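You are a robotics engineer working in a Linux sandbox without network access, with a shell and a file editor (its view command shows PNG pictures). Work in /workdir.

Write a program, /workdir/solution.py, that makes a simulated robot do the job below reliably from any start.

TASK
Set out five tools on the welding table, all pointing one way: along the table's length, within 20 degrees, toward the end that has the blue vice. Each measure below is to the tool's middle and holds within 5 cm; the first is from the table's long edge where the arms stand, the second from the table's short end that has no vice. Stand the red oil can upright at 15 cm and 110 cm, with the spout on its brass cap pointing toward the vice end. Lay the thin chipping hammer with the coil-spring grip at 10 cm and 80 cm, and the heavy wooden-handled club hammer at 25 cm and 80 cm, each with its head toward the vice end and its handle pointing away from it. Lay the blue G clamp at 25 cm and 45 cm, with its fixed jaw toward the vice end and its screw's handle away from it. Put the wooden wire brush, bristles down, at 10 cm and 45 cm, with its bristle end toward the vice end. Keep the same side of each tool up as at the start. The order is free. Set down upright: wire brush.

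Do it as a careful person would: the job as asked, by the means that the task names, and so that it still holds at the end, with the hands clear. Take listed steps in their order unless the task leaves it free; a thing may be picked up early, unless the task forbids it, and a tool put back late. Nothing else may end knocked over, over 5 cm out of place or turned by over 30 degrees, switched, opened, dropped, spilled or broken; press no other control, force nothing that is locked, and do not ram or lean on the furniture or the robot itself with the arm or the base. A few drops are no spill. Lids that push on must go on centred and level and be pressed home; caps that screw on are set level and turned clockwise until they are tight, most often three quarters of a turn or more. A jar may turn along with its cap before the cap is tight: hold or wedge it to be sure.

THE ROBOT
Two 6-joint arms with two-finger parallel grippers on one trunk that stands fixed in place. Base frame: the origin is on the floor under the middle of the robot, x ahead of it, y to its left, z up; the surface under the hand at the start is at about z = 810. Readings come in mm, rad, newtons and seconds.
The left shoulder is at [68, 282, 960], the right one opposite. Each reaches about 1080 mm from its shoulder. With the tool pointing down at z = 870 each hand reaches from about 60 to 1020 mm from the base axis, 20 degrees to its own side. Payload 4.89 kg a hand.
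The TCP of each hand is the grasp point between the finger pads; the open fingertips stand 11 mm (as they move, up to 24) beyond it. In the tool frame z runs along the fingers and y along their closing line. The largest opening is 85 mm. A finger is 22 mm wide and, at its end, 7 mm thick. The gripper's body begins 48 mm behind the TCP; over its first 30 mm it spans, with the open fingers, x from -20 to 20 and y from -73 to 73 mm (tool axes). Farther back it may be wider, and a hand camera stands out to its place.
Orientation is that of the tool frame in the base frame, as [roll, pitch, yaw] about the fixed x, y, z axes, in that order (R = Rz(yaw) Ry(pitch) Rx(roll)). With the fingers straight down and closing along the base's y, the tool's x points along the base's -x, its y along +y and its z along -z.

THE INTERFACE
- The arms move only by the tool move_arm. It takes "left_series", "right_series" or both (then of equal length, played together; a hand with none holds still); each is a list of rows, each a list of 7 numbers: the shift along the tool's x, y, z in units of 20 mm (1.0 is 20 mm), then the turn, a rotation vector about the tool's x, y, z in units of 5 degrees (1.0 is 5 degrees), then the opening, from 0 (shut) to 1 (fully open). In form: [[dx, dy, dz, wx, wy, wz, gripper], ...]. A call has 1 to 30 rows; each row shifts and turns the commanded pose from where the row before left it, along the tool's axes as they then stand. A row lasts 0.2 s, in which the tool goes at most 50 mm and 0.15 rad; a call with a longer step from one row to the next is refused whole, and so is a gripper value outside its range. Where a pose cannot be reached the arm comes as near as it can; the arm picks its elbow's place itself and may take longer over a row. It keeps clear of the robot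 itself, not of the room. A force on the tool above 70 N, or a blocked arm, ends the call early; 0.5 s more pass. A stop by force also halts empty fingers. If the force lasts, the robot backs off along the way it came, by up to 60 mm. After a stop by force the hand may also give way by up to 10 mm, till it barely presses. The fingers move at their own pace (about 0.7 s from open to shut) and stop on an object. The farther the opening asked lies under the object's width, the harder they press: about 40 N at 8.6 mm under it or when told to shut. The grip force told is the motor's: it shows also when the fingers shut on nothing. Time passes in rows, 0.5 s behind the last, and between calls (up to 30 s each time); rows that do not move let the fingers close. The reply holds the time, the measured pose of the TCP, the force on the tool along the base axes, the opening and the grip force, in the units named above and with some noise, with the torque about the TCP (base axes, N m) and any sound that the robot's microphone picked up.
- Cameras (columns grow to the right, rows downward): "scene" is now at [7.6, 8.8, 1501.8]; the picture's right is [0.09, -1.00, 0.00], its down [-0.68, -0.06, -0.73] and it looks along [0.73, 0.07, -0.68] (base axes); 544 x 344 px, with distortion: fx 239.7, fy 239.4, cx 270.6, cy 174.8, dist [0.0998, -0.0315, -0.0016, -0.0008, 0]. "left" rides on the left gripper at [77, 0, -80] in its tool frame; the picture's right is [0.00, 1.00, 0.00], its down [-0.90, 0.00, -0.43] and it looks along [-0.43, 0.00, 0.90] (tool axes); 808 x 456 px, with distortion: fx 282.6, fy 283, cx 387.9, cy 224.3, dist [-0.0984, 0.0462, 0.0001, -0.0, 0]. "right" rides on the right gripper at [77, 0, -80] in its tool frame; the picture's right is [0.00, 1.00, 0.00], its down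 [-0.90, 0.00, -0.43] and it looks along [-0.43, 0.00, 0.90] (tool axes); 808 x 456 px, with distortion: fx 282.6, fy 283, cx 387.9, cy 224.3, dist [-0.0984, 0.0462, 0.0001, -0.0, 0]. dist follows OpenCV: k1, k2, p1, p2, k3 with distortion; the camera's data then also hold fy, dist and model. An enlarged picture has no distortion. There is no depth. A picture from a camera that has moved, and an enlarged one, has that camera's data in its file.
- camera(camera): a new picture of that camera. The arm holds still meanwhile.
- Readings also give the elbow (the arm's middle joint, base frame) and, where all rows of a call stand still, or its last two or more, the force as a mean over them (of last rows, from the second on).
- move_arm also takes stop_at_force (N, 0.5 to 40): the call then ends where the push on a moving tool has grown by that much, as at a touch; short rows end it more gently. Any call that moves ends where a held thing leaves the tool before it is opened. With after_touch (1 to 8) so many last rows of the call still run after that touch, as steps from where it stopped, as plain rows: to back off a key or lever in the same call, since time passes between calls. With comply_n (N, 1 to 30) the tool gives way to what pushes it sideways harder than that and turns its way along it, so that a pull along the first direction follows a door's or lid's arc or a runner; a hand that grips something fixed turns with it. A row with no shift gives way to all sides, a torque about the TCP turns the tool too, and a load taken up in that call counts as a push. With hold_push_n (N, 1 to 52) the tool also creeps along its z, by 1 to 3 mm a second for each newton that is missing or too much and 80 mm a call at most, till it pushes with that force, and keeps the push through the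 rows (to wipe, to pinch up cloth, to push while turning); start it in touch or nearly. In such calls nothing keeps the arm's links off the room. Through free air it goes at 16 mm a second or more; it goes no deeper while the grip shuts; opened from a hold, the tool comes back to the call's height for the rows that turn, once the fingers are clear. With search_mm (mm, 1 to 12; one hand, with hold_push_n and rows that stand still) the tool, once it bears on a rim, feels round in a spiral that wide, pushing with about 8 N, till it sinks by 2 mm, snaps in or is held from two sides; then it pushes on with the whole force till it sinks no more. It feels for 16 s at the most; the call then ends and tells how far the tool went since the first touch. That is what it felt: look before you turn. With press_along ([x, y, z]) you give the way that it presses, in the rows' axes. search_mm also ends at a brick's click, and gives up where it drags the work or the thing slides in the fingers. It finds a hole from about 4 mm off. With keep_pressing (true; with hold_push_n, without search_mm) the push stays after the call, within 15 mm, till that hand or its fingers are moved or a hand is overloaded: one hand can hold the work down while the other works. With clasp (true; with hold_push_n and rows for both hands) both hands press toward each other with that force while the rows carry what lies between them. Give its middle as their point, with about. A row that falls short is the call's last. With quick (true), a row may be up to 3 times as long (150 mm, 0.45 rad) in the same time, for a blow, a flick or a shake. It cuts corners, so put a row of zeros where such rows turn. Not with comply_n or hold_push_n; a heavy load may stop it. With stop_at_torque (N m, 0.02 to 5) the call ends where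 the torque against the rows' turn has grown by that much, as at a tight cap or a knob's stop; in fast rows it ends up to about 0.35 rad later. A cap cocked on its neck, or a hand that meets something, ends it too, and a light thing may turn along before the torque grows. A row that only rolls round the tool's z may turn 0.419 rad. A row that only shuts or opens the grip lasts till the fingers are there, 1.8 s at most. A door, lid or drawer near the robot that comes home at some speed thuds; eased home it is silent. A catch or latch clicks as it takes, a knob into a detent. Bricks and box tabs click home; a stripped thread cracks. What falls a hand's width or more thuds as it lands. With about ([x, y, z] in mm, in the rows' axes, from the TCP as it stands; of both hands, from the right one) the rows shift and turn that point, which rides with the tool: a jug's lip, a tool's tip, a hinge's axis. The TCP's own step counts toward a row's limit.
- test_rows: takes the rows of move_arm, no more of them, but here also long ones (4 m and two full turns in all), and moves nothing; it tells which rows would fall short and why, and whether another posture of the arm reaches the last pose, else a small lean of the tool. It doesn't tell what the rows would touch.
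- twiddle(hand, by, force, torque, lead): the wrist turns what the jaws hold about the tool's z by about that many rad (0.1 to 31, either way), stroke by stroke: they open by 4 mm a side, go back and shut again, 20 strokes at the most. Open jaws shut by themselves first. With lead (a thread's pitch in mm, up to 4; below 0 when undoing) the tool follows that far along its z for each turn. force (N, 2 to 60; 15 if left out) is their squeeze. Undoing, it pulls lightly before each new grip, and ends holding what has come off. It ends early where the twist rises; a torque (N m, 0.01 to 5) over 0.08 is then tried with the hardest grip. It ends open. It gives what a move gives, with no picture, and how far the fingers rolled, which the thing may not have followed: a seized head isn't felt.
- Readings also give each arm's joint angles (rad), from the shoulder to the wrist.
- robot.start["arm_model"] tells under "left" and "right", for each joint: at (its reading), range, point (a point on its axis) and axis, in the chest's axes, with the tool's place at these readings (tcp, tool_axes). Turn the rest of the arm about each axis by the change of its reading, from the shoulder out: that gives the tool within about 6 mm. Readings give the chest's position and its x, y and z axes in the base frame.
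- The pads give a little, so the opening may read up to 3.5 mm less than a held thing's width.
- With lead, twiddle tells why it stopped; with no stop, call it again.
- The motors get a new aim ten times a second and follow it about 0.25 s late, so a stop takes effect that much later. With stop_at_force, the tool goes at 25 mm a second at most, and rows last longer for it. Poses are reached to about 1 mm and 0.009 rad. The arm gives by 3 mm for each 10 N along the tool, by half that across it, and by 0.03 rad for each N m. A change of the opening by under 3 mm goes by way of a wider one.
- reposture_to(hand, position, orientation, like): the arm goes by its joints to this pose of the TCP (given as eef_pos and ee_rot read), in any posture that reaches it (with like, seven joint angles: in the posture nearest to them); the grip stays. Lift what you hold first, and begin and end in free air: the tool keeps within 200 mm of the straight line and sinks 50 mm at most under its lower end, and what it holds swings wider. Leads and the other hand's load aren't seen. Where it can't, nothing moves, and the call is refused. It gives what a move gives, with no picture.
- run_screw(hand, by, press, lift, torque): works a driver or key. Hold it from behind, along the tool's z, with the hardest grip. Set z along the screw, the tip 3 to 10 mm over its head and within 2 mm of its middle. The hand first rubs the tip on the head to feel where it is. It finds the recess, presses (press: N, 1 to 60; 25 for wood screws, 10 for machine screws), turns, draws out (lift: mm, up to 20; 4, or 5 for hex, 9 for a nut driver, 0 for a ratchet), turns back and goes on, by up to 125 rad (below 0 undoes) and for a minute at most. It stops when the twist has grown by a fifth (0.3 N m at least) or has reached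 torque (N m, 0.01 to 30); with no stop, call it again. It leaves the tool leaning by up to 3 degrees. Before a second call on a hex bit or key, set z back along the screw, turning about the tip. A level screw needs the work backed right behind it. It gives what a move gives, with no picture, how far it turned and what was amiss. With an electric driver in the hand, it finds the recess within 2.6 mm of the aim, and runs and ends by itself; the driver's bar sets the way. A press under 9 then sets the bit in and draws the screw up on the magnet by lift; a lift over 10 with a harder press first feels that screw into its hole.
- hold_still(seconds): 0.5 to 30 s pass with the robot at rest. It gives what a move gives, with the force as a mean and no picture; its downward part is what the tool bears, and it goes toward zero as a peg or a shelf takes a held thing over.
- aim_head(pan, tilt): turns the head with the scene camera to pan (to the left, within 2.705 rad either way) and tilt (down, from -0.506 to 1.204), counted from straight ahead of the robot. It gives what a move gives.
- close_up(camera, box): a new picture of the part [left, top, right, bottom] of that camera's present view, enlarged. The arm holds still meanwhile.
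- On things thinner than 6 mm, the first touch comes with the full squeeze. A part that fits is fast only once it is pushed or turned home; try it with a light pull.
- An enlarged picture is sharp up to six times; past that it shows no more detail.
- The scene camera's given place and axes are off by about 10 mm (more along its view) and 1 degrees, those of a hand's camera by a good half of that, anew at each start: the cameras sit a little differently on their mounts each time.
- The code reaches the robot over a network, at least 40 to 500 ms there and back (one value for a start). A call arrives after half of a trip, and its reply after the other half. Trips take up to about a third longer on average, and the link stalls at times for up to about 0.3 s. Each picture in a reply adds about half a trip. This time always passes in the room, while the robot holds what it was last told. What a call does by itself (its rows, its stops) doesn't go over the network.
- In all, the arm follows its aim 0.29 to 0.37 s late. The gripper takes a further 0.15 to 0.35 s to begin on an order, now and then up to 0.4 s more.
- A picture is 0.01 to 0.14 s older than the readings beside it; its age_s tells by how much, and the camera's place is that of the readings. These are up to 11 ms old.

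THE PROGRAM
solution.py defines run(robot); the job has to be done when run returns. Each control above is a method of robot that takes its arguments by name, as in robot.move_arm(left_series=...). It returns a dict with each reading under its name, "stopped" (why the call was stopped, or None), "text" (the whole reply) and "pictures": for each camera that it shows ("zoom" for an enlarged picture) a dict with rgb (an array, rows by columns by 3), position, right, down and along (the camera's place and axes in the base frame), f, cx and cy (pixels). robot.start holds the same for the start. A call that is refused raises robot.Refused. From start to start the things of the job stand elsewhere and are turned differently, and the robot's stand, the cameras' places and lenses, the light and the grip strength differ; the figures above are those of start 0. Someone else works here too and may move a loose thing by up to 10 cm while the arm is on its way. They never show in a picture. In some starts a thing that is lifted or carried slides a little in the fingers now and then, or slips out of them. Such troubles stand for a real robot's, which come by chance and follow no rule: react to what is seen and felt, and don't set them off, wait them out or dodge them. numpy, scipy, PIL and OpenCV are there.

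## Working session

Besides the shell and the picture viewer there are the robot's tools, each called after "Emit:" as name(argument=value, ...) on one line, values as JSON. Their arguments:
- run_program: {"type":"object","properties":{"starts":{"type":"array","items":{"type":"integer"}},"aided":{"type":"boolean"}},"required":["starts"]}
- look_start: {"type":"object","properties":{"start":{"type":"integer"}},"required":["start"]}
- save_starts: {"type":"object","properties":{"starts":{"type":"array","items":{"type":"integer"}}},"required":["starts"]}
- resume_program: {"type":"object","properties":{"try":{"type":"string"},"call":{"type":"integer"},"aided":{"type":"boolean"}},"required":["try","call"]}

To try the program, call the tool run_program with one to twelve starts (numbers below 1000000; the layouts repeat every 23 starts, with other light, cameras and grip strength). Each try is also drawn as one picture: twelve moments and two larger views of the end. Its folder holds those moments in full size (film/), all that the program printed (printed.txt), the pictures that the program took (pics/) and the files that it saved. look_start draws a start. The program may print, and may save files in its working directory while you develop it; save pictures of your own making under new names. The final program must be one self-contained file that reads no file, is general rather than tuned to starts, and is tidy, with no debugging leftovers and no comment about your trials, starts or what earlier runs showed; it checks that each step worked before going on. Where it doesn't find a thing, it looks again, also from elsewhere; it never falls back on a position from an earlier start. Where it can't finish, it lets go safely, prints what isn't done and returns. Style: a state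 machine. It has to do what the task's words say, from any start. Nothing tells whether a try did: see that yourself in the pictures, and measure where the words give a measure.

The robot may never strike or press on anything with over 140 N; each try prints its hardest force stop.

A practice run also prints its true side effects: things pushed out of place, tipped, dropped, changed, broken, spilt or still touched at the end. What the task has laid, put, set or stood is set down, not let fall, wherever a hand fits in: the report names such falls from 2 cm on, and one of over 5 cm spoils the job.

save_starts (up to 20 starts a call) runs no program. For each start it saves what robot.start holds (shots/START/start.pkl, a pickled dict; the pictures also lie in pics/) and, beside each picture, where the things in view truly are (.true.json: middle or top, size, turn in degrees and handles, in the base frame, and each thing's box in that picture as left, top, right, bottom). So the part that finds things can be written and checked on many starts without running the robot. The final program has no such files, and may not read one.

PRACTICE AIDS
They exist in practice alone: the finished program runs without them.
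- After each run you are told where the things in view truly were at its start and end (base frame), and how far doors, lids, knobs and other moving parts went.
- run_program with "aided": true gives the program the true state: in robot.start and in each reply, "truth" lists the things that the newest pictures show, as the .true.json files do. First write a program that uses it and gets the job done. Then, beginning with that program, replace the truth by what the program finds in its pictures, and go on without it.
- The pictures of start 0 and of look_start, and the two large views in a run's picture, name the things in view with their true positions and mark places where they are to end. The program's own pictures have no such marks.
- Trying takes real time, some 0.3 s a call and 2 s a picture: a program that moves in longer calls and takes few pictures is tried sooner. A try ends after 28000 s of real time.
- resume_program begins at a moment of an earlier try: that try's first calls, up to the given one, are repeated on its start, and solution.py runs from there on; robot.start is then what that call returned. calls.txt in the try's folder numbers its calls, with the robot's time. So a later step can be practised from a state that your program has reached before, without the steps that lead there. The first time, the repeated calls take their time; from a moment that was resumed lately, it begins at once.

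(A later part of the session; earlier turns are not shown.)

```bash
cd /workdir && cat src/d_find.py src/e_table.py src/f_arm.py
```

```text
# ---------------------------------------------------------------- finding the tools

# By colour: the weights of an edge on the outline, of that colour inside it, and of that colour outside it.
EVIDENCE = np.array([[0.5, 0.5, -0.5]] * 4 + [[1.0, -0.5, 0.0], [0.0, 1.0, -1.0]], np.float32)
DOUBT = 0.25
ALL_DIRECTIONS = rad(np.arange(0, 360, 4))


def ramp(value, low, high):
    return ((value - low) / (high - low)).clip(0, 1)


def edges_and_colours(logs, scale):
    """From a picture's log colours: its edges, as complex numbers of twice the gradient's
    angle, and one layer for each colour of the tools (for steel: for any other colour)."""
    grey, red, blue = logs[..., 1], logs[..., 0] - logs[..., 1], logs[..., 2] - logs[..., 1]
    slopes = [cv2.Sobel(layer, -1, 1, 0) + 1j * cv2.Sobel(layer, -1, 0, 1) for layer in (grey, 1.5 * red, 1.5 * blue)]
    edges = sum(s * s for s in slopes) / (sum(s.real ** 2 + s.imag ** 2 for s in slopes) + 0.1)
    reds = ramp(red + 0.7 * np.minimum(blue, 0), 0.18, 0.35)
    woods, blues = ramp(red - blue, 0.12, 0.28) * (1 - reds), ramp(blue - red, 0.15, 0.3)
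    spread = max(1.0, 3 * scale)
    busy = blur(np.abs(edges), spread) - np.hypot(blur(edges.real, spread), blur(edges.imag, spread))
    return edges, np.stack([woods, reds, blues, ramp(blue - red, 0.0, 0.12),
                            np.maximum(np.maximum(woods, reds), blues), ramp(busy, 0.15, 0.5)])


def view_layers(view, height):
    scale = view.scale(height)
    edges, colours = edges_and_colours(blur(view.logs, max(0.5, 0.8 * scale)), scale)
    return edges, colours.astype(np.float16)


def layers_from_above(views, grid, height):
    """The views' mean edges and colours on a level plane, and where any view shows it."""
    edges, colours, seen = 0, 0, 0
    for view in views:
        logs, shown = view.from_above(blur(view.logs, 0.35 * grid.cell * view.scale(height)), grid, height)
        shown = shrink(shown, 1).astype(np.float32)
        e, c = edges_and_colours(logs, 1 / grid.cell)
        edges, colours, seen = edges + e * shown, colours + c * shown, seen + shown
    return [layer / np.maximum(seen, 1) for layer in (edges, colours, seen)]


def rough_places(outline, views, grid, directions, count=6):
    """The likeliest places of an outline, from the views redrawn from above."""
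    pad, sector_angle = int(150 / grid.cell), rad(15)
    angles = np.arctan2(outline["along"][:, 1], outline["along"][:, 0])
    rims = outline["centre"][:, :2] + outline["wide"][:, None] * np.column_stack([np.sin(angles), -np.cos(angles)])
    corners = np.rint(put(np.outer(directions, (0, 0, 1)), rims) / grid.cell).astype(int) + pad
    sectors = np.rint((angles + directions[:, None]) / sector_angle) % 24
    levels = np.rint(outline["centre"][:, 2] / 10)
    scores = np.zeros((len(directions), *grid.shape), np.float32)
    for level in set(levels):
        edges, colours, seen = layers_from_above(views, grid, outline["centre"][levels == level, 2].mean())
        for colour in set(outline["colour"][levels == level]):
            alike = (levels == level) & (outline["colour"] == colour)
            edge, inner, outer = EVIDENCE[colour]
            for sector in np.unique(sectors[:, alike]):
                angle = sector * sector_angle
                out = np.array([np.sin(angle), -np.cos(angle)]) / grid.cell
                inside, outside = (np.roll(colours[colour], np.rint(-mm * out).astype(int), (0, 1)) for mm in (-4, 5))
                fit = edge * (edges * np.exp(2j * angle)).real + inner * inside + outer * outside - DOUBT * seen
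                fit = np.pad(fit.astype(np.float32), pad)
                for k, probe in np.argwhere(alike & (sectors == sector)):
                    row, column = corners[k, probe]
                    scores[k] += fit[row:row + grid.shape[0], column:column + grid.shape[1]]
    places = []
    for _ in range(count):
        k, row, column = np.unravel_index(scores.argmax(), scores.shape)
        places.append(np.append(grid.point(row, column), wrap(directions[k])))
        near = int(15 / grid.cell)
        scores[np.abs(wrap(directions - directions[k])) < rad(15),
               max(row - near, 0):row + near + 1, max(column - near, 0):column + near + 1] = -np.inf
    return places


def evidence(outline, view, layers, places):
    """For each place and probe: how well the view bears the outline out, and whether it shows the probe."""
    centres, alongs = put(places, outline["centre"]), turn(places, outline["along"])
    out = np.cross(centres - view.eye, alongs)
    out /= np.linalg.norm(out, axis=-1, keepdims=True)
    stand_off = np.hypot(outline["wide"] * np.hypot(out[..., 0], out[..., 1]), outline["high"] * out[..., 2])
    rim = centres + out * stand_off[..., None]
    on, ahead, inside, outside = view.project([rim, rim + alongs, rim - 4 * out, rim + 5 * out])
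    along = (ahead - on) @ (1, 1j)

    def cells(pixels):
        column, row = np.moveaxis(np.rint(pixels).astype(int).clip(0, view.size - 1), -1, 0)
        return row, column
    edges, colours = layers
    edge, inner, outer = EVIDENCE[outline["colour"]].T
    fit = (-edge * (edges[cells(on)] * np.exp(-2j * np.angle(along))).real
           + inner * colours[(outline["colour"], *cells(inside))] + outer * colours[(outline["colour"], *cells(outside))])
    shown = (view.open_view[cells(on)] > 0) & ((on > 1) & (on < view.size - 2)).all(-1)
    return fit * shown, shown


@dataclass
class Sighting:
    place: np.ndarray
    fit: float      # how well the probes that are in view agree, up to 1
    share: float    # the share of the probes that are in view

    @property
    def weight(self):
        return (self.fit - DOUBT) * self.share


def refine(outline, views, layers, place):
    """Moves a rough place to where the outline fits the views best."""
    offsets = np.array(list(itertools.product((0, -1, 1), repeat=3)), float)
    for step in (3, 3, 2, 2, 1, 1, 0.5):
        places = place + turn(place, offsets * step * (1.5, 1, 0.01))
        fits, shown = np.sum([evidence(outline, v, l, places) for v, l in zip(views, layers)], axis=0)
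        in_view = (shown > 0).all(0)
        fit = (fits / np.maximum(shown, 1))[:, in_view].sum(1) / max(in_view.sum(), 1)
        place = places[fit.argmax()]
    return Sighting(place, fit.max(), in_view.mean())


def sightings(outline, views, grid, directions):
    """The likeliest places of an outline within a grid, the best first."""
    places = rough_places(outline, views, grid, directions)
    layers = [view_layers(view, np.median(outline["centre"][:, 2])) for view in views]
    return sorted((refine(outline, views, layers, place) for place in places), key=lambda sighting: -sighting.weight)


# ---------------------------------------------------------------- the table and what stands on it

@dataclass
class Table:
    corner: np.ndarray    # where the near edge meets the short end without the vice
    inward: np.ndarray    # from the near edge across the table
    to_vice: np.ndarray   # along the table's length

    def place(self, from_edge, from_end):
        """The place at these measures, pointing toward the vice end."""
        return np.append(self.corner + from_edge * self.inward + from_end * self.to_vice,
                         np.arctan2(self.to_vice[1], self.to_vice[0]))

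    def measures(self, points):
        return (np.asarray(points)[..., :2] - self.corner) @ np.column_stack([self.inward, self.to_vice])


def mean_from_above(views, images, grid, height):
    """The mean of the views' images on a level plane; 0 where none shows it."""
    total, seen = 0, 0
    for view, image in zip(views, images):
        plan, shown = view.from_above(image, grid, height)
        total, seen = total + plan * shown, seen + shown
    return total / np.maximum(seen, 1)


def find_table(views):
    """Finds the table as the light, grey field beside the dark floor, and its vice as the
    widest blue patch. Returns None where one of them isn't plain."""
    grid = Grid([(150, -1400), (1100, 1400)], 2.5)
    slopes, seen = 0, 0
    for view in views:
        light, shown = view.from_above(blur(view.logs @ np.float32([-0.7, 0.5, 1.2]), 0.8), grid)
        shown = shrink(shown, 2)
        slopes, seen = slopes + np.tanh(np.gradient(light) / np.float32(0.04)) * shown, seen + shown
    slopes = slopes / np.maximum(seen, 1)

    def best_edge(starts, runs, inward):
        """Of the lines from these starts along this run, the one that is lightest toward `inward`."""
        rise = np.tensordot(inward, slopes, 1)[grid.index(starts[:, None] + runs)].mean(1)
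        return rise.max(), starts[rise.argmax()]

    edges = []
    for angle in rad(np.arange(-10, 10.1, 0.25)):
        inward, left = turn((0, 0, angle), np.eye(2))
        edges.append((*best_edge(np.outer(np.arange(200, 600), (1, 0)), np.outer(np.arange(-500, 500, 5), left), inward),
                      inward, left))
    edge_rise, on_edge, inward, left = max(edges, key=lambda edge: edge[0])

    blue = mean_from_above(views, [ramp(view.logs[..., 2] - view.logs[..., 0], 0.2, 0.4) for view in views], grid, 30)
    patches = cv2.blur(cv2.erode(blue, np.ones((9, 9), np.uint8)), (30, 30))
    cells = grid.point(*np.indices(grid.shape))
    ends = []
    for to_vice in (left, -left):
        end_rise, corner = best_edge(on_edge - np.outer(np.arange(450, 1000), to_vice),
                                     np.outer(np.arange(10, 550, 5), inward), to_vice)
        table = Table(corner, inward, to_vice)
        from_edge, from_end = np.moveaxis(table.measures(cells), -1, 0)
        vice = patches[(from_edge > 0) & (from_edge < 500) & (from_end > 1300)].max(initial=0)
        ends.append((min(edge_rise, end_rise) > 0.6 and vice > 0.25, vice, table))
    plain, _, table = max(ends, key=lambda end: end[:2])
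    return table if plain else None


def measure_heights(views, grid):
    """How high things stand over each cell. A point in space counts as solid where the views
    agree on its pattern better than elsewhere along their rays, or all see it red or copper."""
    levels = np.arange(0, 200, 7, dtype=np.float32)
    images = [blur(np.dstack([view.logs.mean(-1), ramp(view.logs[..., 0] - view.logs[..., 1], 0.2, 0.35)]), 0.7)
              for view in views]
    agreement, redness = [], []
    for level in levels:
        total, own, red, seen = 0, 0, 0, 0
        for view, image in zip(views, images):
            plan, shown = view.from_above(image, grid, level)
            shown = shrink(shown, 2).astype(np.float32)
            pattern = plan[..., 0] - blur(plan[..., 0], 1.5)
            pattern *= shown / np.sqrt(blur(pattern ** 2, 1.5) + 0.0004)
            total, own, red, seen = total + pattern, own + pattern ** 2, red + plan[..., 1] * shown, seen + shown
        pairs = np.maximum(seen * (seen - 1), 2)
        agreement.append(blur((total ** 2 - own) / np.sqrt(pairs * np.maximum(pairs, 42)), 2))
        redness.append(red / np.maximum(seen, 3))
    rivals, rays = np.zeros_like(agreement), np.zeros_like(agreement)
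    for view in views:
        row, column = (view.eye[:2] - grid.origin) / grid.cell
        to_table = [np.array([[k, 0, column * (1 - k)], [0, k, row * (1 - k)]]) for k in view.eye[2] / (view.eye[2] - levels)]
        best = np.max([cv2.warpAffine(layer, warp, grid.shape[::-1]) for layer, warp in zip(agreement, to_table)], 0)
        best *= view.from_above(view.open_view, grid)[1]
        for k, warp in enumerate(to_table):
            rival = cv2.warpAffine(best, cv2.invertAffineTransform(warp), grid.shape[::-1])
            rivals[k] += rival
            rays[k] += rival > 0
    heights = levels[:, None, None]
    matched = agreement > np.maximum(0.19 + heights / 1200, 0.8 * rivals / np.maximum(rays, 1))
    thin, broad, red = (cv2.morphologyEx((solid * heights).max(0), cv2.MORPH_OPEN, np.ones((cells, cells), np.uint8))
                        for solid, cells in ((matched, 3), (matched, 5), (np.array(redness) > 0.6, 3)))
    return np.max([np.minimum(thin, 45), broad, red], 0)


class Obstacles:
    """How high things stand over the table: the tools at these places, and other things if given."""

    def __init__(self, grid, places, margin, other_things=0.0):
        self.grid = grid
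        heights = np.zeros(grid.shape, np.float32) + other_things
        for tool, place in places.items():
            np.maximum.at(heights, grid.index(put(place, tool.solid)), tool.solid[:, 3])
        size = 2 * int(margin / grid.cell) + 1
        self.heights = cv2.dilate(heights, cv2.getStructuringElement(cv2.MORPH_ELLIPSE, (size, size)))

    def overlap(self, places, body):
        """How far things reach up past each point of a body's underside, at these places."""
        return (self.heights[self.grid.index(put(places, body))] - body[:, 2]).clip(0)

    def lift(self, places, body):
        """How far a body has to be lifted at these places to be clear."""
        return self.overlap(places, body).max(-1)


# ---------------------------------------------------------------- the arms

FULLY_OPEN = 85.0
TRAVEL_Z = TABLE_Z + 250
# For the left hand, as (x, y, z, heading); mirrored for the right. The first is where it rests.
LOOKOUTS = [(450, 620, 1170, 0), (470, 430, 1190, 0), (470, 170, 1190, 0), (640, 70, 1170, rad(70)),
            (760, 120, 1170, 0), (760, 260, 1170, 0), (750, 400, 1170, 0), (610, 520, 1170, rad(-70))]


class Setback(Exception):
    """A step didn't work; the text says what was seen or felt."""


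class Arm:
    def __init__(self, robot, side):
        self.robot, self.side = robot, side
        self.mirror = 1 if side == "left" else -1
        self.base = np.array([60.0, 420.0 * self.mirror])
        self.lookouts = [np.array([x, self.mirror * y, z, self.mirror * heading, 0, 0]) for x, y, z, heading in LOOKOUTS]
        self.mount_error = None
        self.asked_opening, self.gripping = FULLY_OPEN, False
        self.read(robot.start, 0.0)

    def read(self, reply, heading):
        """Takes over the readings; the heading is counted in the turn nearest to the given one."""
        axes = Rotation.from_euler("xyz", reply[f"{self.side}_ee_rot"]).as_matrix()
        angles = Rotation.from_matrix(axes @ FINGERS_DOWN).as_euler("ZYX")
        angles[0] = heading + wrap(angles[0] - heading)
        self.pose = np.append(reply[f"{self.side}_eef_pos"], angles)
        self.opening = reply[f"{self.side}_opening"]

    def rows(self, poses, step, swing):
        """The rows that lead through these poses, and the pose after each."""
        path = [self.pose]
        for pose in poses:
            change = pose - path[-1]
            count = max(1, int(np.ceil(max(np.linalg.norm(change[:3]) / step, np.abs(change[3:]).sum() / swing))))
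            path.extend(np.linspace(path[-1], pose, count + 1)[1:])
        path.append(path[-1])
        rows = []
        for before, after in zip(path, path[1:]):
            back = tool_axes(before).T
            rows.append([*(back @ (after - before)[:3] / 20).tolist(),
                         *(Rotation.from_matrix(back @ tool_axes(after)).as_rotvec() / rad(5)).tolist(),
                         float(self.asked_opening / FULLY_OPEN)])
        return rows, path[1:]

    def reaches(self, poses):
        rows, _ = self.rows(poses, 400, 1.0)
        return "every row is in reach" in self.robot.test_rows(**{f"{self.side}_series": rows[:30]})["text"]

    def play(self, poses, step, swing, **options):
        """Goes through the poses and comes to rest. Returns why it was stopped, or None."""
        rows, path = self.rows(poses, step, swing)
        for first in range(0, len(rows), 30):
            reply = self.robot.move_arm(**{f"{self.side}_series": rows[first:first + 30]}, **options)
            self.read(reply, np.mean([pose[3] for pose in path[first:first + 30]]))
            if reply["stopped"]:
                return reply["stopped"]
        return None

    def move(self, poses, step=45, swing=0.14):
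        stopped = self.play(poses, step, swing)
        if stopped:
            raise Setback(stopped)
        if not self.is_at(poses[-1]):
            raise Setback(f"the {self.side} hand fell short of its aim")

    def is_at(self, pose):
        return np.linalg.norm((self.pose - pose)[:3]) < 20 and np.abs(self.pose - pose)[3:].max() < rad(8)

    def feel_toward(self, pose, force):
        """Creeps toward a pose until the hand meets something. Returns whether it did."""
        return self.play([pose], 5, 0.03, stop_at_force=force) is not None

    def set_opening(self, opening, gripping=False):
        self.asked_opening, self.gripping = min(opening, FULLY_OPEN), gripping
        self.play([self.pose], 1, 1)

    def close_on(self, grasp):
        self.set_opening(max(grasp.width - grasp.tool.squeeze, 0), gripping=True)

    def pinches(self):
        """Whether there is anything between the closed fingers."""
        return self.gripping and self.opening > self.asked_opening + 2

    def holds(self, grasp):
        return self.pinches() and abs(self.opening - grasp.width) < 6

    def aloft(self, pose, z=TRAVEL_Z):
        """A pose above the given one, clear of all on the table, drawn in as far as the arm's reach asks."""
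        out = pose[:2] - self.base
        farthest = 790 - 0.5 * (z - TRAVEL_Z)
        return np.array([*(self.base + out * min(1, farthest / np.linalg.norm(out))), max(pose[2], z), *pose[3:]])

    def way_to(self, pose):
        """The poses that lead the empty hand up, across and down to a pose."""
        return [self.aloft(self.pose), self.aloft(pose), pose]

    def back_off(self, distance):
        """Draws the hand back along its fingers, then points them down."""
        back = self.pose - np.append(distance * tool_axes(self.pose)[:, 2], (0, 0, 0))
        self.move([back, fingers_down(back)])

    def rest(self):
        """Goes to the resting pose; by its joints where the direct way doesn't get there."""
        home = self.lookouts[0]
        if not self.is_at(home):
            self.play(self.way_to(home), 45, 0.14)
        if not self.is_at(home):
            self.read(self.robot.reposture_to(hand=self.side, position=home[:3].tolist(), orientation=[np.pi, 0.0, np.pi],
                                              like=list(self.robot.start[f"{self.side}_joint angles"])), 0.0)

    def look(self):
        picture = self.robot.camera(camera=self.side)["pictures"][self.side]
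        return View(picture, self.pose, self.opening, np.zeros(6) if self.mount_error is None else self.mount_error)

    def look_from(self, poses):
        views = []
        for pose in poses:
            self.move([self.aloft(self.pose), pose])
            views.append(self.look())
        return views
```

```bash
cd /workdir && cat src/g_plan.py src/h_job.py
```

```text
# ---------------------------------------------------------------- grasps and ways

CLEARANCE = 22.0
NARROW = (12.0, 5.0)   # spare openings for where room is short
# Where the two hands meet, and at what heading: off the middle, so that neither wrist is stretched straight.
MEETING_POINT, MEETING_HEADING = np.array([470.0, 170.0, TABLE_Z + 320]), rad(-22)


@dataclass(frozen=True)
class Grasp:
    tool: Tool
    hold: tuple
    flip: float      # of the hand against the tool: 0 or half a turn
    spare: float     # the opening beyond the tool's width
    pitch: float
    roll: float

    @property
    def width(self):
        return self.hold[3]

    @property
    def opening(self):
        return self.width + self.spare

    @property
    def grip(self):
        return np.add(self.hold[:3], (0, 0, abs(np.sin(self.roll)) * self.opening / 2))

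    def pose(self, place, lift=0.0, back=0.0):
        """The hand's pose for the tool at this place; `back` is counted along the tool."""
        x, y, z = put(place, self.grip - (back, 0, 0))
        return np.array([x, y, TABLE_Z + z + lift, place[2] + self.flip,
                         self.pitch - self.tool.lean * np.cos(self.flip), self.roll])

    def meeting_pose(self, roll, gap=0.0):
        """The hand's pose for the tool at the meeting point, both rolled about the tool's length."""
        angles = (MEETING_HEADING, 0, roll)
        offset = turn((0, 0, -self.flip), self.grip + (0, 0, gap - self.tool.axis))
        return np.append(MEETING_POINT + Rotation.from_euler("ZYX", angles).apply(offset), angles)

    def place(self, pose):
        """The tool's place for the hand at this pose."""
        direction = pose[3] - self.flip
        return np.append(pose[:2] - turn((0, 0, direction), self.grip[:2]), direction)

    def likeness(self, other):
        same = [self.flip == other.flip, self.hold == other.hold, (self.pitch, self.roll) == (other.pitch, other.roll)]
        return (np.dot(same, (0.5, 2, 2)) + 8 * all(same)) * (self.tool is other.tool)

    def underside(self, opening, back=0.0):
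        """The lowest points of the fingers, palm, wrist and camera, in the tool's frame."""
        half, tip = opening / 2, fingertip_reach(opening)
        side = box_points([(-11, 11, half, half + 8, tip, 0), (-11, 11, half + 8, half + 14, tip - 6, 0),
                           (-20, 20, half, half + 26, tip - 40, 0), (-20, 20, 0, 73, -48, 0),
                           (-40, 40, 0, 40, -78, 0), (40, 100, 0, 25, -55, 0)])[:, :3]
        pose = self.pose(np.zeros(3), back=back)
        return pose[:3] - (0, 0, TABLE_Z) + np.vstack([side, side * (1, -1, 1)]) @ tool_axes(pose).T


def grasps(tool):
    """All ways to take a tool, each with a cost for how far it departs from the plain one."""
    leans = [(0, 0)] if tool.lean or tool.roll else [(0, 0), (rad(15), 0), (rad(-15), 0), (0, rad(10)), (0, rad(-10))]
    for hold, flip, spare, lean in itertools.product(tool.holds, (0, np.pi), (tool.spare, NARROW[0]), leans):
        yield (abs(hold[0] - tool.holds[0][0]) * tool.weight / 40 + 0.5 * (spare < tool.spare) + 8 * any(lean),
               Grasp(tool, hold, flip, spare, *lean))


def plan_way(grasp, start, end, table, close, wide):
    """The poses that carry a tool from start to end: round other things where it can, and as low as they allow.

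    The obstacles are given with a close and a wide margin; the close one does for leaving and arriving."""
    body = np.vstack([grasp.tool.solid[:, :3], grasp.underside(grasp.width)])
    middle = table.measures((start + end) / 2)
    bends = [table.place(*middle)] + [table.place(from_edge, max(middle[1] + aside, 100))
                                      for from_edge in range(100, 451, 70) for aside in range(-280, 281, 70)]
    bends = np.array([(x, y, direction) for x, y, _ in bends for direction in np.linspace(start[2], end[2], 3)])
    ways = np.concatenate([np.linspace(start, bends, 16, axis=1), np.linspace(bends, end, 16, axis=1)[:, 1:]], 1)
    lifts = maximum_filter1d(np.array([wide.lift(way, body) for way in ways]), 3, axis=1)
    lengths = np.linalg.norm(np.diff(ways, axis=1) * (1, 1, 100), axis=2)
    best = np.argmin((lengths * (1 + (lifts[:, 1:] + lifts[:, :-1]) / 25)).sum(1) + 5 * lifts.max(1))
    way, lifts = ways[best], lifts[best]
    for stretch in (np.minimum.accumulate(lifts) > 0, np.minimum.accumulate(lifts[::-1])[::-1] > 0):
        lifts[stretch] = lifts[stretch].clip(0, close.lift(way[stretch], body).max(initial=0))
    return [grasp.pose(place, lift + CLEARANCE) for place, lift in zip(way, lifts)]


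# ---------------------------------------------------------------- the job

MOST_TRIES = 10      # for each tool
MOST_SURVEYS = 4
MOST_SETBACKS = 30
HOVER, LOW = 100.0, 45.0


class Job:
    """A state machine: each state is a method that returns the next state, or None at the end.

    survey -> choose -> plan -> approach -> descend -> grip -> carry -> set_down -> inspect -> choose ... -> review

    A touch in descend leads to narrow; a fallen tool is righted in hand_over, between two carries;
    any other step that doesn't work leads to recover and from there to relocate."""

    def __init__(self, robot):
        self.robot = robot
        self.arms = [Arm(robot, "right"), Arm(robot, "left")]
        self.table = self.grid = self.other_things = None
        self.places = {}            # of the tools, as last seen
        self.surveys = self.setbacks = 0
        self.tries = Counter()      # by the tool's name
        self.failed_grasps = []
        self.reviewed = False       # whether all tools were looked at since one was last handled
        self.tool = self.target = self.arm = self.grasp = self.way = None

    def run(self):
        state = self.survey
        while state:
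            try:
                state = state()
            except (Setback, self.robot.Refused) as setback:
                print(f"{self.tool.name if self.tool else 'Looking around'}: {setback}")
                self.setbacks += 1
                state = self.recover if self.setbacks < MOST_SETBACKS else None
        self.finish()

    # What is known

    def goal(self, tool):
        return self.table.place(*tool.goal)

    def in_place(self, tool):
        if tool.roll or tool not in self.places:
            return False
        off = self.places[tool] - self.goal(tool)
        return np.abs(off[:2]).max() < 28 and abs(wrap(off[2])) < rad(11)

    def others(self, tool):
        return {other: place for other, place in self.places.items() if other.name != tool.name}

    def note(self, tool, place):
        self.places = {**self.others(tool), tool: place}

    def obstacles(self, tool):
        return [Obstacles(self.grid, self.others(tool), margin, self.other_things) for margin in (5, 20)]

    def free_goal(self, tool):
        """The tool's goal or a place just beside it; None while another tool is in the way."""
        others = Obstacles(self.grid, self.others(tool), 15)
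        nudges = sorted(itertools.product((0, -8, 8, -16, 16), repeat=2), key=np.linalg.norm)
        targets = (self.table.place(*np.add(tool.goal, nudge)) for nudge in nudges)
        return next((target for target in targets if others.lift(target, tool.solid) == 0), None)

    def others_goals(self, tool, margin):
        return Obstacles(self.grid, {other: self.goal(other) for other in TOOLS if other.name != tool.name}, margin)

    def spare_place(self, tool):
        """The nearest place for the tool that is clear of all things and of the other tools' goals."""
        spots = np.array([(*self.table.place(from_edge, from_end)[:2], direction)
                          for from_edge in range(100, 451, 25) for from_end in range(150, 1201, 25)
                          for direction in (self.goal(tool)[2], self.places[tool][2])])
        taken = sum(obstacles.lift(spots, tool.solid) for obstacles in (*self.obstacles(tool), self.others_goals(tool, 25)))
        return spots[np.argmin(100 * taken + np.linalg.norm((spots - self.places[tool])[:, :2], axis=1))]

    # Looking

    def around(self, tool):
        return Grid(self.places[tool][:2] + np.array([(-240, -240), (240, 240)]), 2.5)

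    def sight(self, tool, views, grid, directions=ALL_DIRECTIONS):
        """The best sighting of a tool that isn't another tool taken for it."""
        others = Obstacles(self.grid, self.others(tool), 8)
        return next((sighting for sighting in sightings(tool.outline, views, grid, directions)
                     if (others.overlap(sighting.place, tool.solid) > 0).mean() < 0.5), Sighting(np.zeros(3), 0, 0))

    def spot(self, tool, views, grid=None):
        """Looks for a tool, near its last place unless a grid is given, and notes where it is.
        It takes several views to tell which way up it lies."""
        grid = grid or self.around(tool)
        found = {lying: self.sight(lying, views, grid) for lying in (ways_to_lie(tool) if len(views) > 1 else [tool])}
        tool = max(found, key=lambda lying: found[lying].weight)
        seen = found[tool].fit > tool.least_fit and found[tool].share > 0.6
        if seen:
            self.note(tool, found[tool].place)
        return seen

    def has_moved(self, before, after, along, across):
        """Whether the tool's grip lies so much elsewhere at one place than at the other."""
        shift = turn(-before, put(after, self.grasp.grip) - put(before, self.grasp.grip))
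        return abs(shift[0]) > along or abs(shift[1]) > across or abs(wrap(after[2] - before[2])) > rad(9)

    # Handling the tool

    def other_arm(self, arm):
        return next(other for other in self.arms if other is not arm)

    def options(self, close, wide):
        """The ways to move the tool: cost, arm, grasp, and its start and end as the wrist turns."""
        tool, place = self.tool, self.places[self.tool]
        for cost, grasp in grasps(tool):
            hand = grasp.underside(grasp.opening, tool.slide)
            cost += np.sqrt(close.overlap([place] if tool.roll else [place, self.target], hand).sum() / 10)
            cost += wide.lift(place, hand) / 50 + sum(grasp.likeness(failed) for failed in self.failed_grasps)
            first = wrap(place[2] + grasp.flip)
            last = MEETING_HEADING if tool.roll else wrap(self.target[2] + grasp.flip)
            for arm, heading in itertools.product(self.arms, (first, first - np.copysign(2 * np.pi, first))):
                stretch = max(np.linalg.norm(spot[:2] - arm.base) for spot in (place, self.target))
                rights_it = abs(wrap(tool.roll * np.cos(grasp.flip) - arm.mirror * abs(tool.roll))) < 0.1
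                if abs(heading) < rad(215) and stretch < 1050 and rights_it:
                    yield (cost + stretch / 200 + 0.6 * abs(heading) + 0.5 * abs(last - heading), arm, grasp,
                           np.append(place[:2], heading - grasp.flip), np.append(self.target[:2], last - grasp.flip))

    def check_hold(self):
        if not self.arm.holds(self.grasp):
            raise Setback(f"the fingers stand at {self.arm.opening:.0f} mm, not at its {self.grasp.width:.0f} mm")

    def follow(self, way):
        """Carries the tool through these poses, checking the hold after every few."""
        for first in range(-5, len(way), 6):
            self.arm.move(way[max(first, 0):first + 6], step=22, swing=0.1)
            self.check_hold()

    def bring(self):
        """Carries the tool from its place to above the target."""
        self.way = plan_way(self.grasp, self.places[self.tool], self.target, self.table, *self.obstacles(self.tool))
        self.follow(self.way)

    def lower(self):
        """Lowers the held tool until it is borne; more firmly, to level it, if it touches early.
        Returns how far the hand then is above the height at which it gripped."""
        floor = self.grasp.pose(np.zeros(3))[2]
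        for force in (max(2.5, 0.8 * self.tool.weight), self.tool.weight + 6):
            self.arm.feel_toward(raised(self.arm.pose, floor - 12 - self.arm.pose[2]), force)
            if self.arm.pose[2] < floor + 6:
                break
        return self.arm.pose[2] - floor

    def let_go(self):
        """Opens the fingers and draws them up from the tool."""
        if self.arm.gripping:
            self.note(self.tool, self.grasp.place(self.arm.pose))
            self.arm.set_opening(self.grasp.opening)
        if self.tool.slide:
            self.arm.move([self.arm.pose - np.append(turn(self.places[self.tool], (5, 0, 0)), (0, 0, 0))])
        self.arm.move([raised(self.arm.pose, max(0, self.grasp.pose(np.zeros(3), HOVER)[2] - self.arm.pose[2]))], step=25)
        self.arm.set_opening(FULLY_OPEN)

    def put_down_here(self):
        """Sets down whatever the fingers still hold, and lets go."""
        if self.arm.pinches():
            self.lower()
        self.let_go()

    # The states

    def survey(self):
        """Looks at the table from many sides, each time from other places, and finds all that is on it."""
        self.tool = None
        aside = np.array([-20, 25 * (-1) ** self.surveys, -10, 0.1, 0, 0]) * self.surveys
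        self.surveys += 1
        for arm in self.arms:
            arm.rest()
        views = []
        for arm in self.arms:
            seen = arm.look_from([pose + aside for pose in arm.lookouts])
            arm.rest()
            if arm.mount_error is None:
                arm.mount_error = calibrate(seen)
            if arm.mount_error is not None:
                for view in seen:
                    view.correct(arm.mount_error)
                views += seen
        if all(arm.mount_error is not None for arm in self.arms):
            self.table = self.table or find_table(views)
        if not self.table:
            return self.survey if self.surveys < MOST_SURVEYS else None

        corners = [self.table.place(from_edge, from_end) for from_edge in (-60, 720) for from_end in (-40, 1550)]
        self.grid, self.places = Grid(corners, 2.5), {}
        for tool in TOOLS:
            self.spot(tool, views, Grid(corners, 3.5))
        for (tool, place), view in itertools.product(self.places.items(), views):
            for box in tool.boxes:
                view.blank(put(place, box_corners(box, 5)))
        on_table = self.table.measures(self.grid.point(*np.indices(self.grid.shape))).min(-1) > 20
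        under_tools = Obstacles(self.grid, self.places, 10).heights
        self.other_things = measure_heights(views, self.grid) * on_table * ((under_tools == 0) | (under_tools > 100))
        return self.choose

    def choose(self):
        """Picks a tool that has fallen over or whose goal is free, or else one to be put out of the way."""
        if len(self.places) < len(TOOLS) and self.surveys < MOST_SURVEYS:
            return self.survey
        waiting = [tool for tool in TOOLS + FALLEN
                   if tool in self.places and not self.in_place(tool) and self.tries[tool.name] < MOST_TRIES]
        waiting.sort(key=lambda tool: sum(failed.tool is tool for failed in self.failed_grasps))
        for tool in waiting:
            target = MEETING_POINT if tool.roll else self.free_goal(tool)
            if target is not None:
                self.tool, self.target = tool, target
                return self.plan
        for tool in waiting:
            if self.others_goals(tool, 15).lift(self.places[tool], tool.solid) > 0:
                self.tool, self.target = tool, self.spare_place(tool)
                return self.plan
        return None if self.reviewed else self.review

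    def plan(self):
        """Picks the arm and the grasp: clear of other things, with little turning, and in reach all the way."""
        tool = self.tool
        self.tries[tool.name] += 1
        self.reviewed = False
        obstacles = self.obstacles(tool)
        for _, arm, grasp, start, end in sorted(self.options(*obstacles), key=lambda option: option[0])[:60]:
            self.other_arm(arm).rest()
            way = plan_way(grasp, start, end, self.table, *obstacles)
            if arm.reaches([*arm.way_to(grasp.pose(start, LOW + 25, tool.slide)), grasp.pose(start),
                            *way[::5], grasp.pose(end), grasp.pose(end, HOVER)]):
                self.arm, self.grasp, self.places[tool], self.target = arm, grasp, start, end
                return self.approach
        print(f"{tool.name}: out of reach")
        self.tries[tool.name] = MOST_TRIES
        return self.choose

    def approach(self):
        """Goes over the tool and looks at it closely."""
        tool, planned = self.tool, self.places[self.tool]
        toward_middle = max(0, self.grasp.hold[0] - 50)
        way = self.arm.way_to(self.grasp.pose(planned, HOVER, toward_middle))
        if not self.arm.reaches(way):
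            way = self.arm.way_to(self.grasp.pose(planned, LOW + 25, tool.slide))
        self.arm.move(way)
        if not self.spot(tool, [self.arm.look()]):
            raise Setback("not seen under the hand")
        place = self.places[tool]
        place[2] = planned[2] + wrap(place[2] - planned[2])
        return self.choose if self.has_moved(planned, place, 15, 15) else self.descend

    def descend(self):
        """Lowers the open fingers round the tool, feeling for a touch and watching that it stays put."""
        tool, place = self.tool, self.places[self.tool]
        self.arm.move([np.append(self.grasp.pose(place, 0, tool.slide)[:2], self.arm.pose[2:])])
        self.arm.set_opening(self.grasp.opening)
        for lift in (LOW, 0):
            if self.arm.feel_toward(self.grasp.pose(place, lift, tool.slide), 6):
                return self.narrow
            sighting = self.sight(tool, [self.arm.look()], self.around(tool), place[2] + rad(np.arange(-24, 25, 4)))
            if sighting.fit < tool.least_fit - 0.2 or self.has_moved(place, sighting.place, 28, 10):
                raise Setback("no longer seen between the fingers")
        return self.grip

    def narrow(self):
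        """After a touch on the way down: backs off, to try again with the fingers closer together."""
        self.arm.move([raised(self.arm.pose, 30)])
        narrower = [spare for spare in NARROW if spare < self.grasp.spare]
        if not narrower:
            self.failed_grasps.append(self.grasp)
            raise Setback("the hand met something on its way down")
        self.grasp = replace(self.grasp, spare=narrower[0])
        return self.descend

    def grip(self):
        if self.tool.slide:
            self.arm.set_opening(min(self.grasp.opening, self.grasp.width + 10))
            self.arm.feel_toward(self.grasp.pose(self.places[self.tool]), 12)
        self.arm.close_on(self.grasp)
        if not self.arm.holds(self.grasp):
            self.failed_grasps.append(self.grasp)
        self.check_hold()
        return self.carry

    def carry(self):
        self.bring()
        return self.hand_over if self.tool.roll else self.set_down

    def hand_over(self):
        """Rights a fallen tool: this hand rolls it half of the way, the other takes it and rolls it the rest."""
        giver, taker, upright = self.arm, self.other_arm(self.arm), ways_to_lie(self.tool)[0]
        grasp = Grasp(upright, upright.holds[0], self.grasp.flip, upright.spare + 10, 0, 0)
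        roll = taker.mirror * abs(self.tool.roll) / 2
        self.follow([self.grasp.meeting_pose(0), self.grasp.meeting_pose(roll)])
        ready = grasp.meeting_pose(-roll, 160)
        taker.move([taker.aloft(fingers_down(ready)), ready])
        taker.set_opening(grasp.opening)
        taker.move([grasp.meeting_pose(-roll, 50)], step=22)
        if not taker.feel_toward(grasp.meeting_pose(-roll), 4):
            taker.close_on(grasp)
        if taker.holds(grasp):
            self.arm, self.grasp, self.tool = taker, replace(grasp, spare=upright.spare), upright
        empty = self.other_arm(self.arm)
        empty.set_opening(empty.opening + 20)
        empty.back_off(160)
        empty.set_opening(FULLY_OPEN)
        empty.rest()

        self.follow([self.grasp.meeting_pose(0)])
        place = self.grasp.place(self.arm.pose)
        self.note(self.tool, place)
        goal = self.free_goal(self.tool)
        self.target = self.spare_place(self.tool) if goal is None or self.tool.roll else goal
        self.target[2] = place[2] + wrap(self.target[2] - place[2])
        if self.tool.roll:
            self.bring()
            raise Setback("the other hand did not get hold of it")
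        return self.carry

    def set_down(self):
        """Lowers the tool onto the table and lets go; takes it back if something else is in the way."""
        height = self.lower()
        self.check_hold()
        if height < -9:
            raise Setback("no table felt under it")
        if height > 15:
            print(f"{self.tool.name}: borne {height:.0f} mm above the table, so it is taken back")
            self.follow([raised(pose, height) for pose in self.way[::-1]])
            self.put_down_here()
            return self.review
        self.let_go()
        return self.inspect

    def inspect(self):
        return self.choose if self.spot(self.tool, [self.arm.look()]) else self.relocate

    def recover(self):
        if not (self.tool and self.grasp and self.grasp.tool is self.tool):
            return self.survey if self.surveys < MOST_SURVEYS else None
        self.put_down_here()
        return self.relocate

    def relocate(self):
        """Looks for the tool again from higher up, and from further sides if need be."""
        arm, views = self.arm, []
        over = np.array([*self.places[self.tool][:2], 0, arm.pose[3], 0, 0])
        for asides in ([(0, -50, 0), (0, 50, 0)], [(0, 120, 0.5), (-60, -120, 1)]):
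            views += arm.look_from([arm.aloft(over + (x, y, 0, -np.copysign(swing, over[3]), 0, 0), TRAVEL_Z + 50)
                                    for x, y, swing in asides])
            if self.spot(self.tool, views):
                return self.choose
        self.places = self.others(self.tool)
        return self.choose

    def review(self):
        """Looks at all the tools once more, with the hands clear of them."""
        self.tool, self.reviewed, views = None, True, []
        for arm in self.arms:
            arm.rest()
        for arm in self.arms:
            views += arm.look_from(arm.lookouts[1:3])
            arm.rest()
        for tool in list(self.places):
            if not self.spot(tool, views):
                self.places = self.others(tool)
        return self.choose

    def finish(self):
        """Leaves the hands empty and clear, and tells what isn't done."""
        try:
            if self.arm and self.arm.asked_opening < FULLY_OPEN:
                self.put_down_here()
            for arm in self.arms:
                arm.rest()
        except (Setback, self.robot.Refused) as setback:
            print(f"The hands did not get to their rest: {setback}")
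        found = {tool.name for tool in self.places}
        left = [tool.name + ("" if tool.name in found else " (not found)") for tool in TOOLS if not self.in_place(tool)]
        print("Not done: " + ", ".join(left) if left else "All five tools are set out.")


def run(robot):
    Job(robot).run()
```

```bash
cd /workdir && cat dev/harness.py dev/fliptest.py dev/ed.py dev/t_draw.py dev/summ.py dev/vis.py dev/t_fall.py; ls runs
```

```text
# ---- development harness (not part of the final program)
import pickle, time, traceback
LOG = []; PICS = []; TRUTH = {}; NOW = [0.0, None]
class Proxy:
    def __init__(s, r): s.r = r; s.start = r.start; s.Refused = r.Refused; s.note(r.start)
    def note(s, rep):
        NOW[0] = rep.get('time', NOW[0])
        if 'left_eef_pos' in rep: NOW[1] = rep
        for t in rep.get('truth', []) or []: TRUTH[t['name']] = t
        return rep
    def __getattr__(s, k):
        def call(**kw):
            rep = s.note(getattr(s.r, k)(**kw))
            if k == 'test_rows' and 'every row' not in rep['text']: LOG.append('      unreachable ' + rep['text'][:140])
            if k == 'camera': s.pic = rep['pictures'][kw['camera']]
            return rep
        return call
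def f1(a): return np.round(np.asarray(a, float) * ([1, 1, 57.3] if len(a) == 3 else [1, 1, 1, 57.3, 57.3, 57.3])).astype(int).tolist()
def true_place(tool):
    t = TRUTH.get(tool.name.lower())
    return None if t is None else np.array([*t['centre'][:2], wrap(rad(t['yaw'] + (180 if tool.name == 'oil can' else 0)))])
STATE = ['']
_look = Arm.look
def look(self):
    v = _look(self); p = dict(self.robot.pic); p['rgb'] = cv2.imencode('.png', p['rgb'])[1]
    PICS.append(dict(tag=STATE[0], hand=self.side, pic=p, pose=self.pose, opening=self.opening, truth=dict(TRUTH))); return v
Arm.look = look
_sight = Job.sight
def sight(self, tool, views, grid, *a):
    s = _sight(self, tool, views, grid, *a); tp = true_place(tool)
    LOG.append('      #%d sight %s %s fit %.2f share %.2f %s' % (len(PICS) - 1, tool.name + ('@%d' % round(tool.roll * 57.3) if tool.roll else ''), f1(s.place), s.fit, s.share,
               '' if tp is None else 'err %s' % f1(np.append(turn(-tp, s.place - tp)[:2], wrap(s.place[2] - tp[2])))))
    return s
Job.sight = sight
def traced(name):
    f = getattr(Job, name)
    def g(self):
        STATE[0] = name + (' ' + self.tool.name.lower() if self.tool and name not in ('survey', 'review') else ''); t0 = time.time()
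        try: return f(self)
        except Setback as e: LOG.append('  !! %s' % e); raise
        finally:
            x = ''
            if name == 'plan' and self.grasp: x = '%s flip %.0f hold %.0f open %.0f lean %.2f %.2f from %s to %s' % (self.arm.side, self.grasp.flip, self.grasp.hold[0], self.grasp.opening, self.grasp.pitch, self.grasp.roll, f1(self.places[self.tool]), f1(self.target))
            elif name == 'survey' and self.table: x = 'corner %s' % self.table.corner.round(); pickle.dump((self.grid.origin, self.other_things), open('heights.pkl', 'wb'))
            elif name in ('grip', 'carry', 'hand_over', 'set_down', 'descend', 'recover'):
                a = self.arm; t = TRUTH.get(self.tool.name.lower(), {}) if self.tool else {}
                x = 'pose %s open %.1f grip %.0f F %s tilt %s' % (f1(a.pose), a.opening, NOW[1][a.side + '_grasp_force'], NOW[1][a.side + '_ft_force'], t.get('tilt'))
            if name != 'choose': LOG.append('%6.1f %s %s (%.0fs)' % (NOW[0], STATE[0], x, time.time() - t0))
    g.__name__ = name; setattr(Job, name, g)
for n in 'survey choose plan approach descend narrow grip carry hand_over set_down inspect recover relocate review'.split(): traced(n)
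_way = plan_way
_lower = Job.lower
def lower(self):
    h = _lower(self); LOG.append('      lowered to %.1f open %.1f' % (h, self.arm.opening)); return h
Job.lower = lower
def plan_way(grasp, start, end, table, *obstacles):
    w = _way(grasp, start, end, table, *obstacles)
    if STATE[0].startswith('carry'): LOG.append('      lifts %s bend %s' % ([int(p[2] - TABLE_Z - grasp.grip[2]) for p in w[::2]], f1(grasp.place(w[15]))))
    return w
def run(robot):
    job = Job(Proxy(robot))
    try: job.run()
    except Exception: LOG.append(traceback.format_exc()); raise
    finally:
        pickle.dump(PICS, open('pics.pkl', 'wb')); pickle.dump({a.side: a.mount_error for a in job.arms}, open('mounts.pkl', 'wb')); open('log.txt', 'w').write('\n'.join(LOG) + '\n')


# ---- practice script: lays the brush on its back and sides, then lets the job right it
def drive(job, state, until):
    while state and state.__name__ not in until:
        try: state = state()
        except Setback as e: state = job.recover
    return state
def brush_of(job): return next(t for t in job.places if t.name == 'wire brush')
def lay(job, k, spot):
    global ways_to_lie
    real, f = ways_to_lie, FALLEN[k]
    src = replace(BRUSH, roll=-f.roll, holds=[(100, 0, 44, 30)], outline=[BRUSH.outline])
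    dst = replace(f, roll=0.0, holds=[(35, *f.holds[0][1:])], outline=[f.outline])
    LOG.append('=== lay as %d' % (f.roll * 57.3))
    job.note(src, job.places[BRUSH]); job.tool, job.target = src, MEETING_POINT; job.tries.clear()
    ways_to_lie = lambda t: [dst] if STATE[0].startswith('hand_over') else real(t)
    job.free_goal = lambda t: job.table.place(*spot[:2])
    for _ in range(3):
        st = drive(job, job.plan, ('inspect', 'choose', 'relocate'))
        if st.__name__ != 'choose': break
    ways_to_lie = real; del job.free_goal
    drive(job, job.relocate, ('choose',))
    LOG.append('=== laid: seen as %d, truly %s' % (brush_of(job).roll * 57.3, TRUTH.get('wire brush')))
def right(job):
    for _ in range(4):
        t = brush_of(job)
        if not t.roll: break
        job.tool, job.target = t, MEETING_POINT
        drive(job, job.plan, ('choose',))
    LOG.append('=== righted: %s' % TRUTH.get('wire brush'))
def script(job):
    job.survey()
    for k, spot in ((0, (110, 470)), (1, (100, 800)), (2, (110, 470))):
        job.note(BRUSH, job.places[BRUSH])
        if Obstacles(job.grid, job.others(BRUSH), 25).lift(job.table.place(*spot), BRUSH.solid) > 0: spot = job.table.measures(job.spare_place(BRUSH))
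        lay(job, k, spot); right(job)
    job.finish()
Job.run = script
def sub(f,a,b,n=1):
    s=open(f).read(); assert s.count(a)>=1,(f,a)
    if n==1: assert s.count(a)==1,(f,a,s.count(a))
    open(f,'w').write(s.replace(a,b))
def between(f,a,b,new):
    s=open(f).read(); i=s.index(a); j=s.index(b,i); open(f,'w').write(s[:i]+new+s[j:])
A,B,C,D,E,F,G,H=['/workdir/src/'+n+'.py' for n in 'a_base b_tools c_view d_find e_table f_arm g_plan h_job'.split()]
import sys; sys.path.insert(0,'/workdir/dev')
from vis import *
d=sys.argv[1]; L=pickle.load(open(d+'/pics.pkl','rb')); M=mounts(d,L); ims=[]
for i in map(int,sys.argv[2:]):
    e=L[i]; e['pic']['rgb']=cv2.imdecode(e['pic']['rgb'],1); v=View(e['pic'],e['pose'],e['opening'],M[e['hand']])
    im=v.rgb[...,::-1].copy(); tool=next(t for t in TOOLS if t.name.lower() in e['tag']); tp=tplace(e,tool.name.lower()); o=tool.outline
    c,a=put(tp,o['centre']),turn(tp,o['along']); out=np.cross(c-v.eye,a); out/=np.linalg.norm(out,axis=-1,keepdims=True)
    rim=c+out*np.hypot(o['wide']*np.hypot(out[:,0],out[:,1]),o['high']*out[:,2])[:,None]
    f,s=evidence(o,v,view_layers(v,np.median(o['centre'][:,2])),tp)
    for p,ff,ss in zip(v.project(rim),f,s): cv2.circle(im,tuple(p.astype(int).tolist()),3,(128,128,128) if not ss else (0,255,0) if ff>.5 else (0,255,255) if ff>.2 else (255,0,255),-1)
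    print(i,e['tag'],'fit at truth %.2f share %.2f'%(f.sum()/max(s.sum(),1),s.mean()),e['pose'].round(1)); ims.append(im)
mosaic(ims,2,'dev/m0.png')
import os,sys,glob,re
for d in sorted(glob.glob('/workdir/runs/%s_*'%sys.argv[1]),key=lambda d:int(d.split('start')[1])):
    if not os.path.exists(d+'/log.txt'): print(d,'no log'); continue
    L=open(d+'/log.txt').read().split('\n'); lifts=[max(eval(re.search(r'lifts (\[.*?\])',l)[1])) for l in L if 'lifts' in l]
    fits={}
    for l in L:
        m=re.search(r'sight (\w+).* fit ([\d.]+)',l)
        if m: fits.setdefault(m[1],[]).append(float(m[2]))
    print(d.split('/')[-1],'lifts',lifts,'tilts',[t for t in re.findall(r'carry.*tilt (\d+)','\n'.join(L)) if int(t)>3],'minfit',[min(v) for v in fits.values()],'unreach',sum('unreachable' in l for l in L),'plans',sum(' plan ' in l for l in L))
    for i,l in enumerate(L):
        m=re.search(r'err \[(.*)\]',l)
        if m and (abs(eval(m[1])[0])>10 or abs(eval(m[1])[1])>5 or abs(eval(m[1])[2])>4): print('   ',l.strip())
        if '!!' in l and len(sys.argv)>2: print('   ',l.strip()[:60],'|',L[i+1].strip()[:90])
        if 'Traceback' in l: print('\n'.join(L[i:]))
import glob,sys,pickle,os,time
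sys.path.insert(0,'/workdir/dev')
from data import *
for f in sorted(glob.glob('/workdir/src/*.py')): exec(compile(open(f).read(),f,'exec'))
def tplace(e,n):
    t=e['truth'][n]; return np.array([*t['centre'][:2],wrap(rad(t['yaw']+(180 if n=='oil can' else 0)))])
def mounts(d,L):
    f=d+'/mounts.pkl'
    if not os.path.exists(f):
        M={h:calibrate([View(e['pic'],e['pose'],e['opening'],np.zeros(6)) for e in L if e['tag']=='survey' and e['hand']==h]) for h in ('left','right')}
        pickle.dump(M,open(f,'wb'))
    return pickle.load(open(f,'rb'))
def loadv(d):
    L=load(d); M=mounts(d,L)
    for e in L: e['view']=View(e['pic'],e['pose'],e['opening'],M[e['hand']])
    return L
import sys; sys.path.insert(0,'/workdir/dev')
from vis import *
d=sys.argv[1]; L=loadv(d)
for g in sys.argv[2:]:
    idx=eval(g); views=[L[i]['view'] for i in idx]; tp=tplace(L[idx[-1]],'wire brush') if 'wire brush' in L[idx[-1]]['truth'] else None
    grid=Grid(tp[:2]+np.array([(-240,-240),(240,240)]),2.5) if len(idx)<10 else Grid([(300,-780),(1050,800)],3.5)
    out=[]
    for t in ways_to_lie(BRUSH):
        s=sightings(t.outline,views,grid,ALL_DIRECTIONS)[0]
        out.append('%4d: %.2f/%.2f %s'%(t.roll*57.3,s.fit,s.share,np.round(np.append(turn(-tp,s.place-tp)[:2],wrap(s.place[2]-tp[2])*57.3)).astype(int).tolist()))
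    print(g,'tilt',L[idx[-1]]['truth']['wire brush']['tilt'],' | '.join(out))
002_start0
003_start0
004_start0
004_start1
005_start10
005_start12
005_start13
005_start16
005_start2
005_start3
005_start4
005_start5
005_start6
005_start7
005_start8
005_start9
006_start7
006_start9
007_start1
007_start10
007_start11
007_start12
007_start14
007_start15
007_start17
007_start18
007_start19
007_start4
007_start6
007_start8
008_start13
008_start14
008_start15
008_start16
008_start6
008_start9
009_start6
010_start13
010_start15
011_start13
011_start15
```

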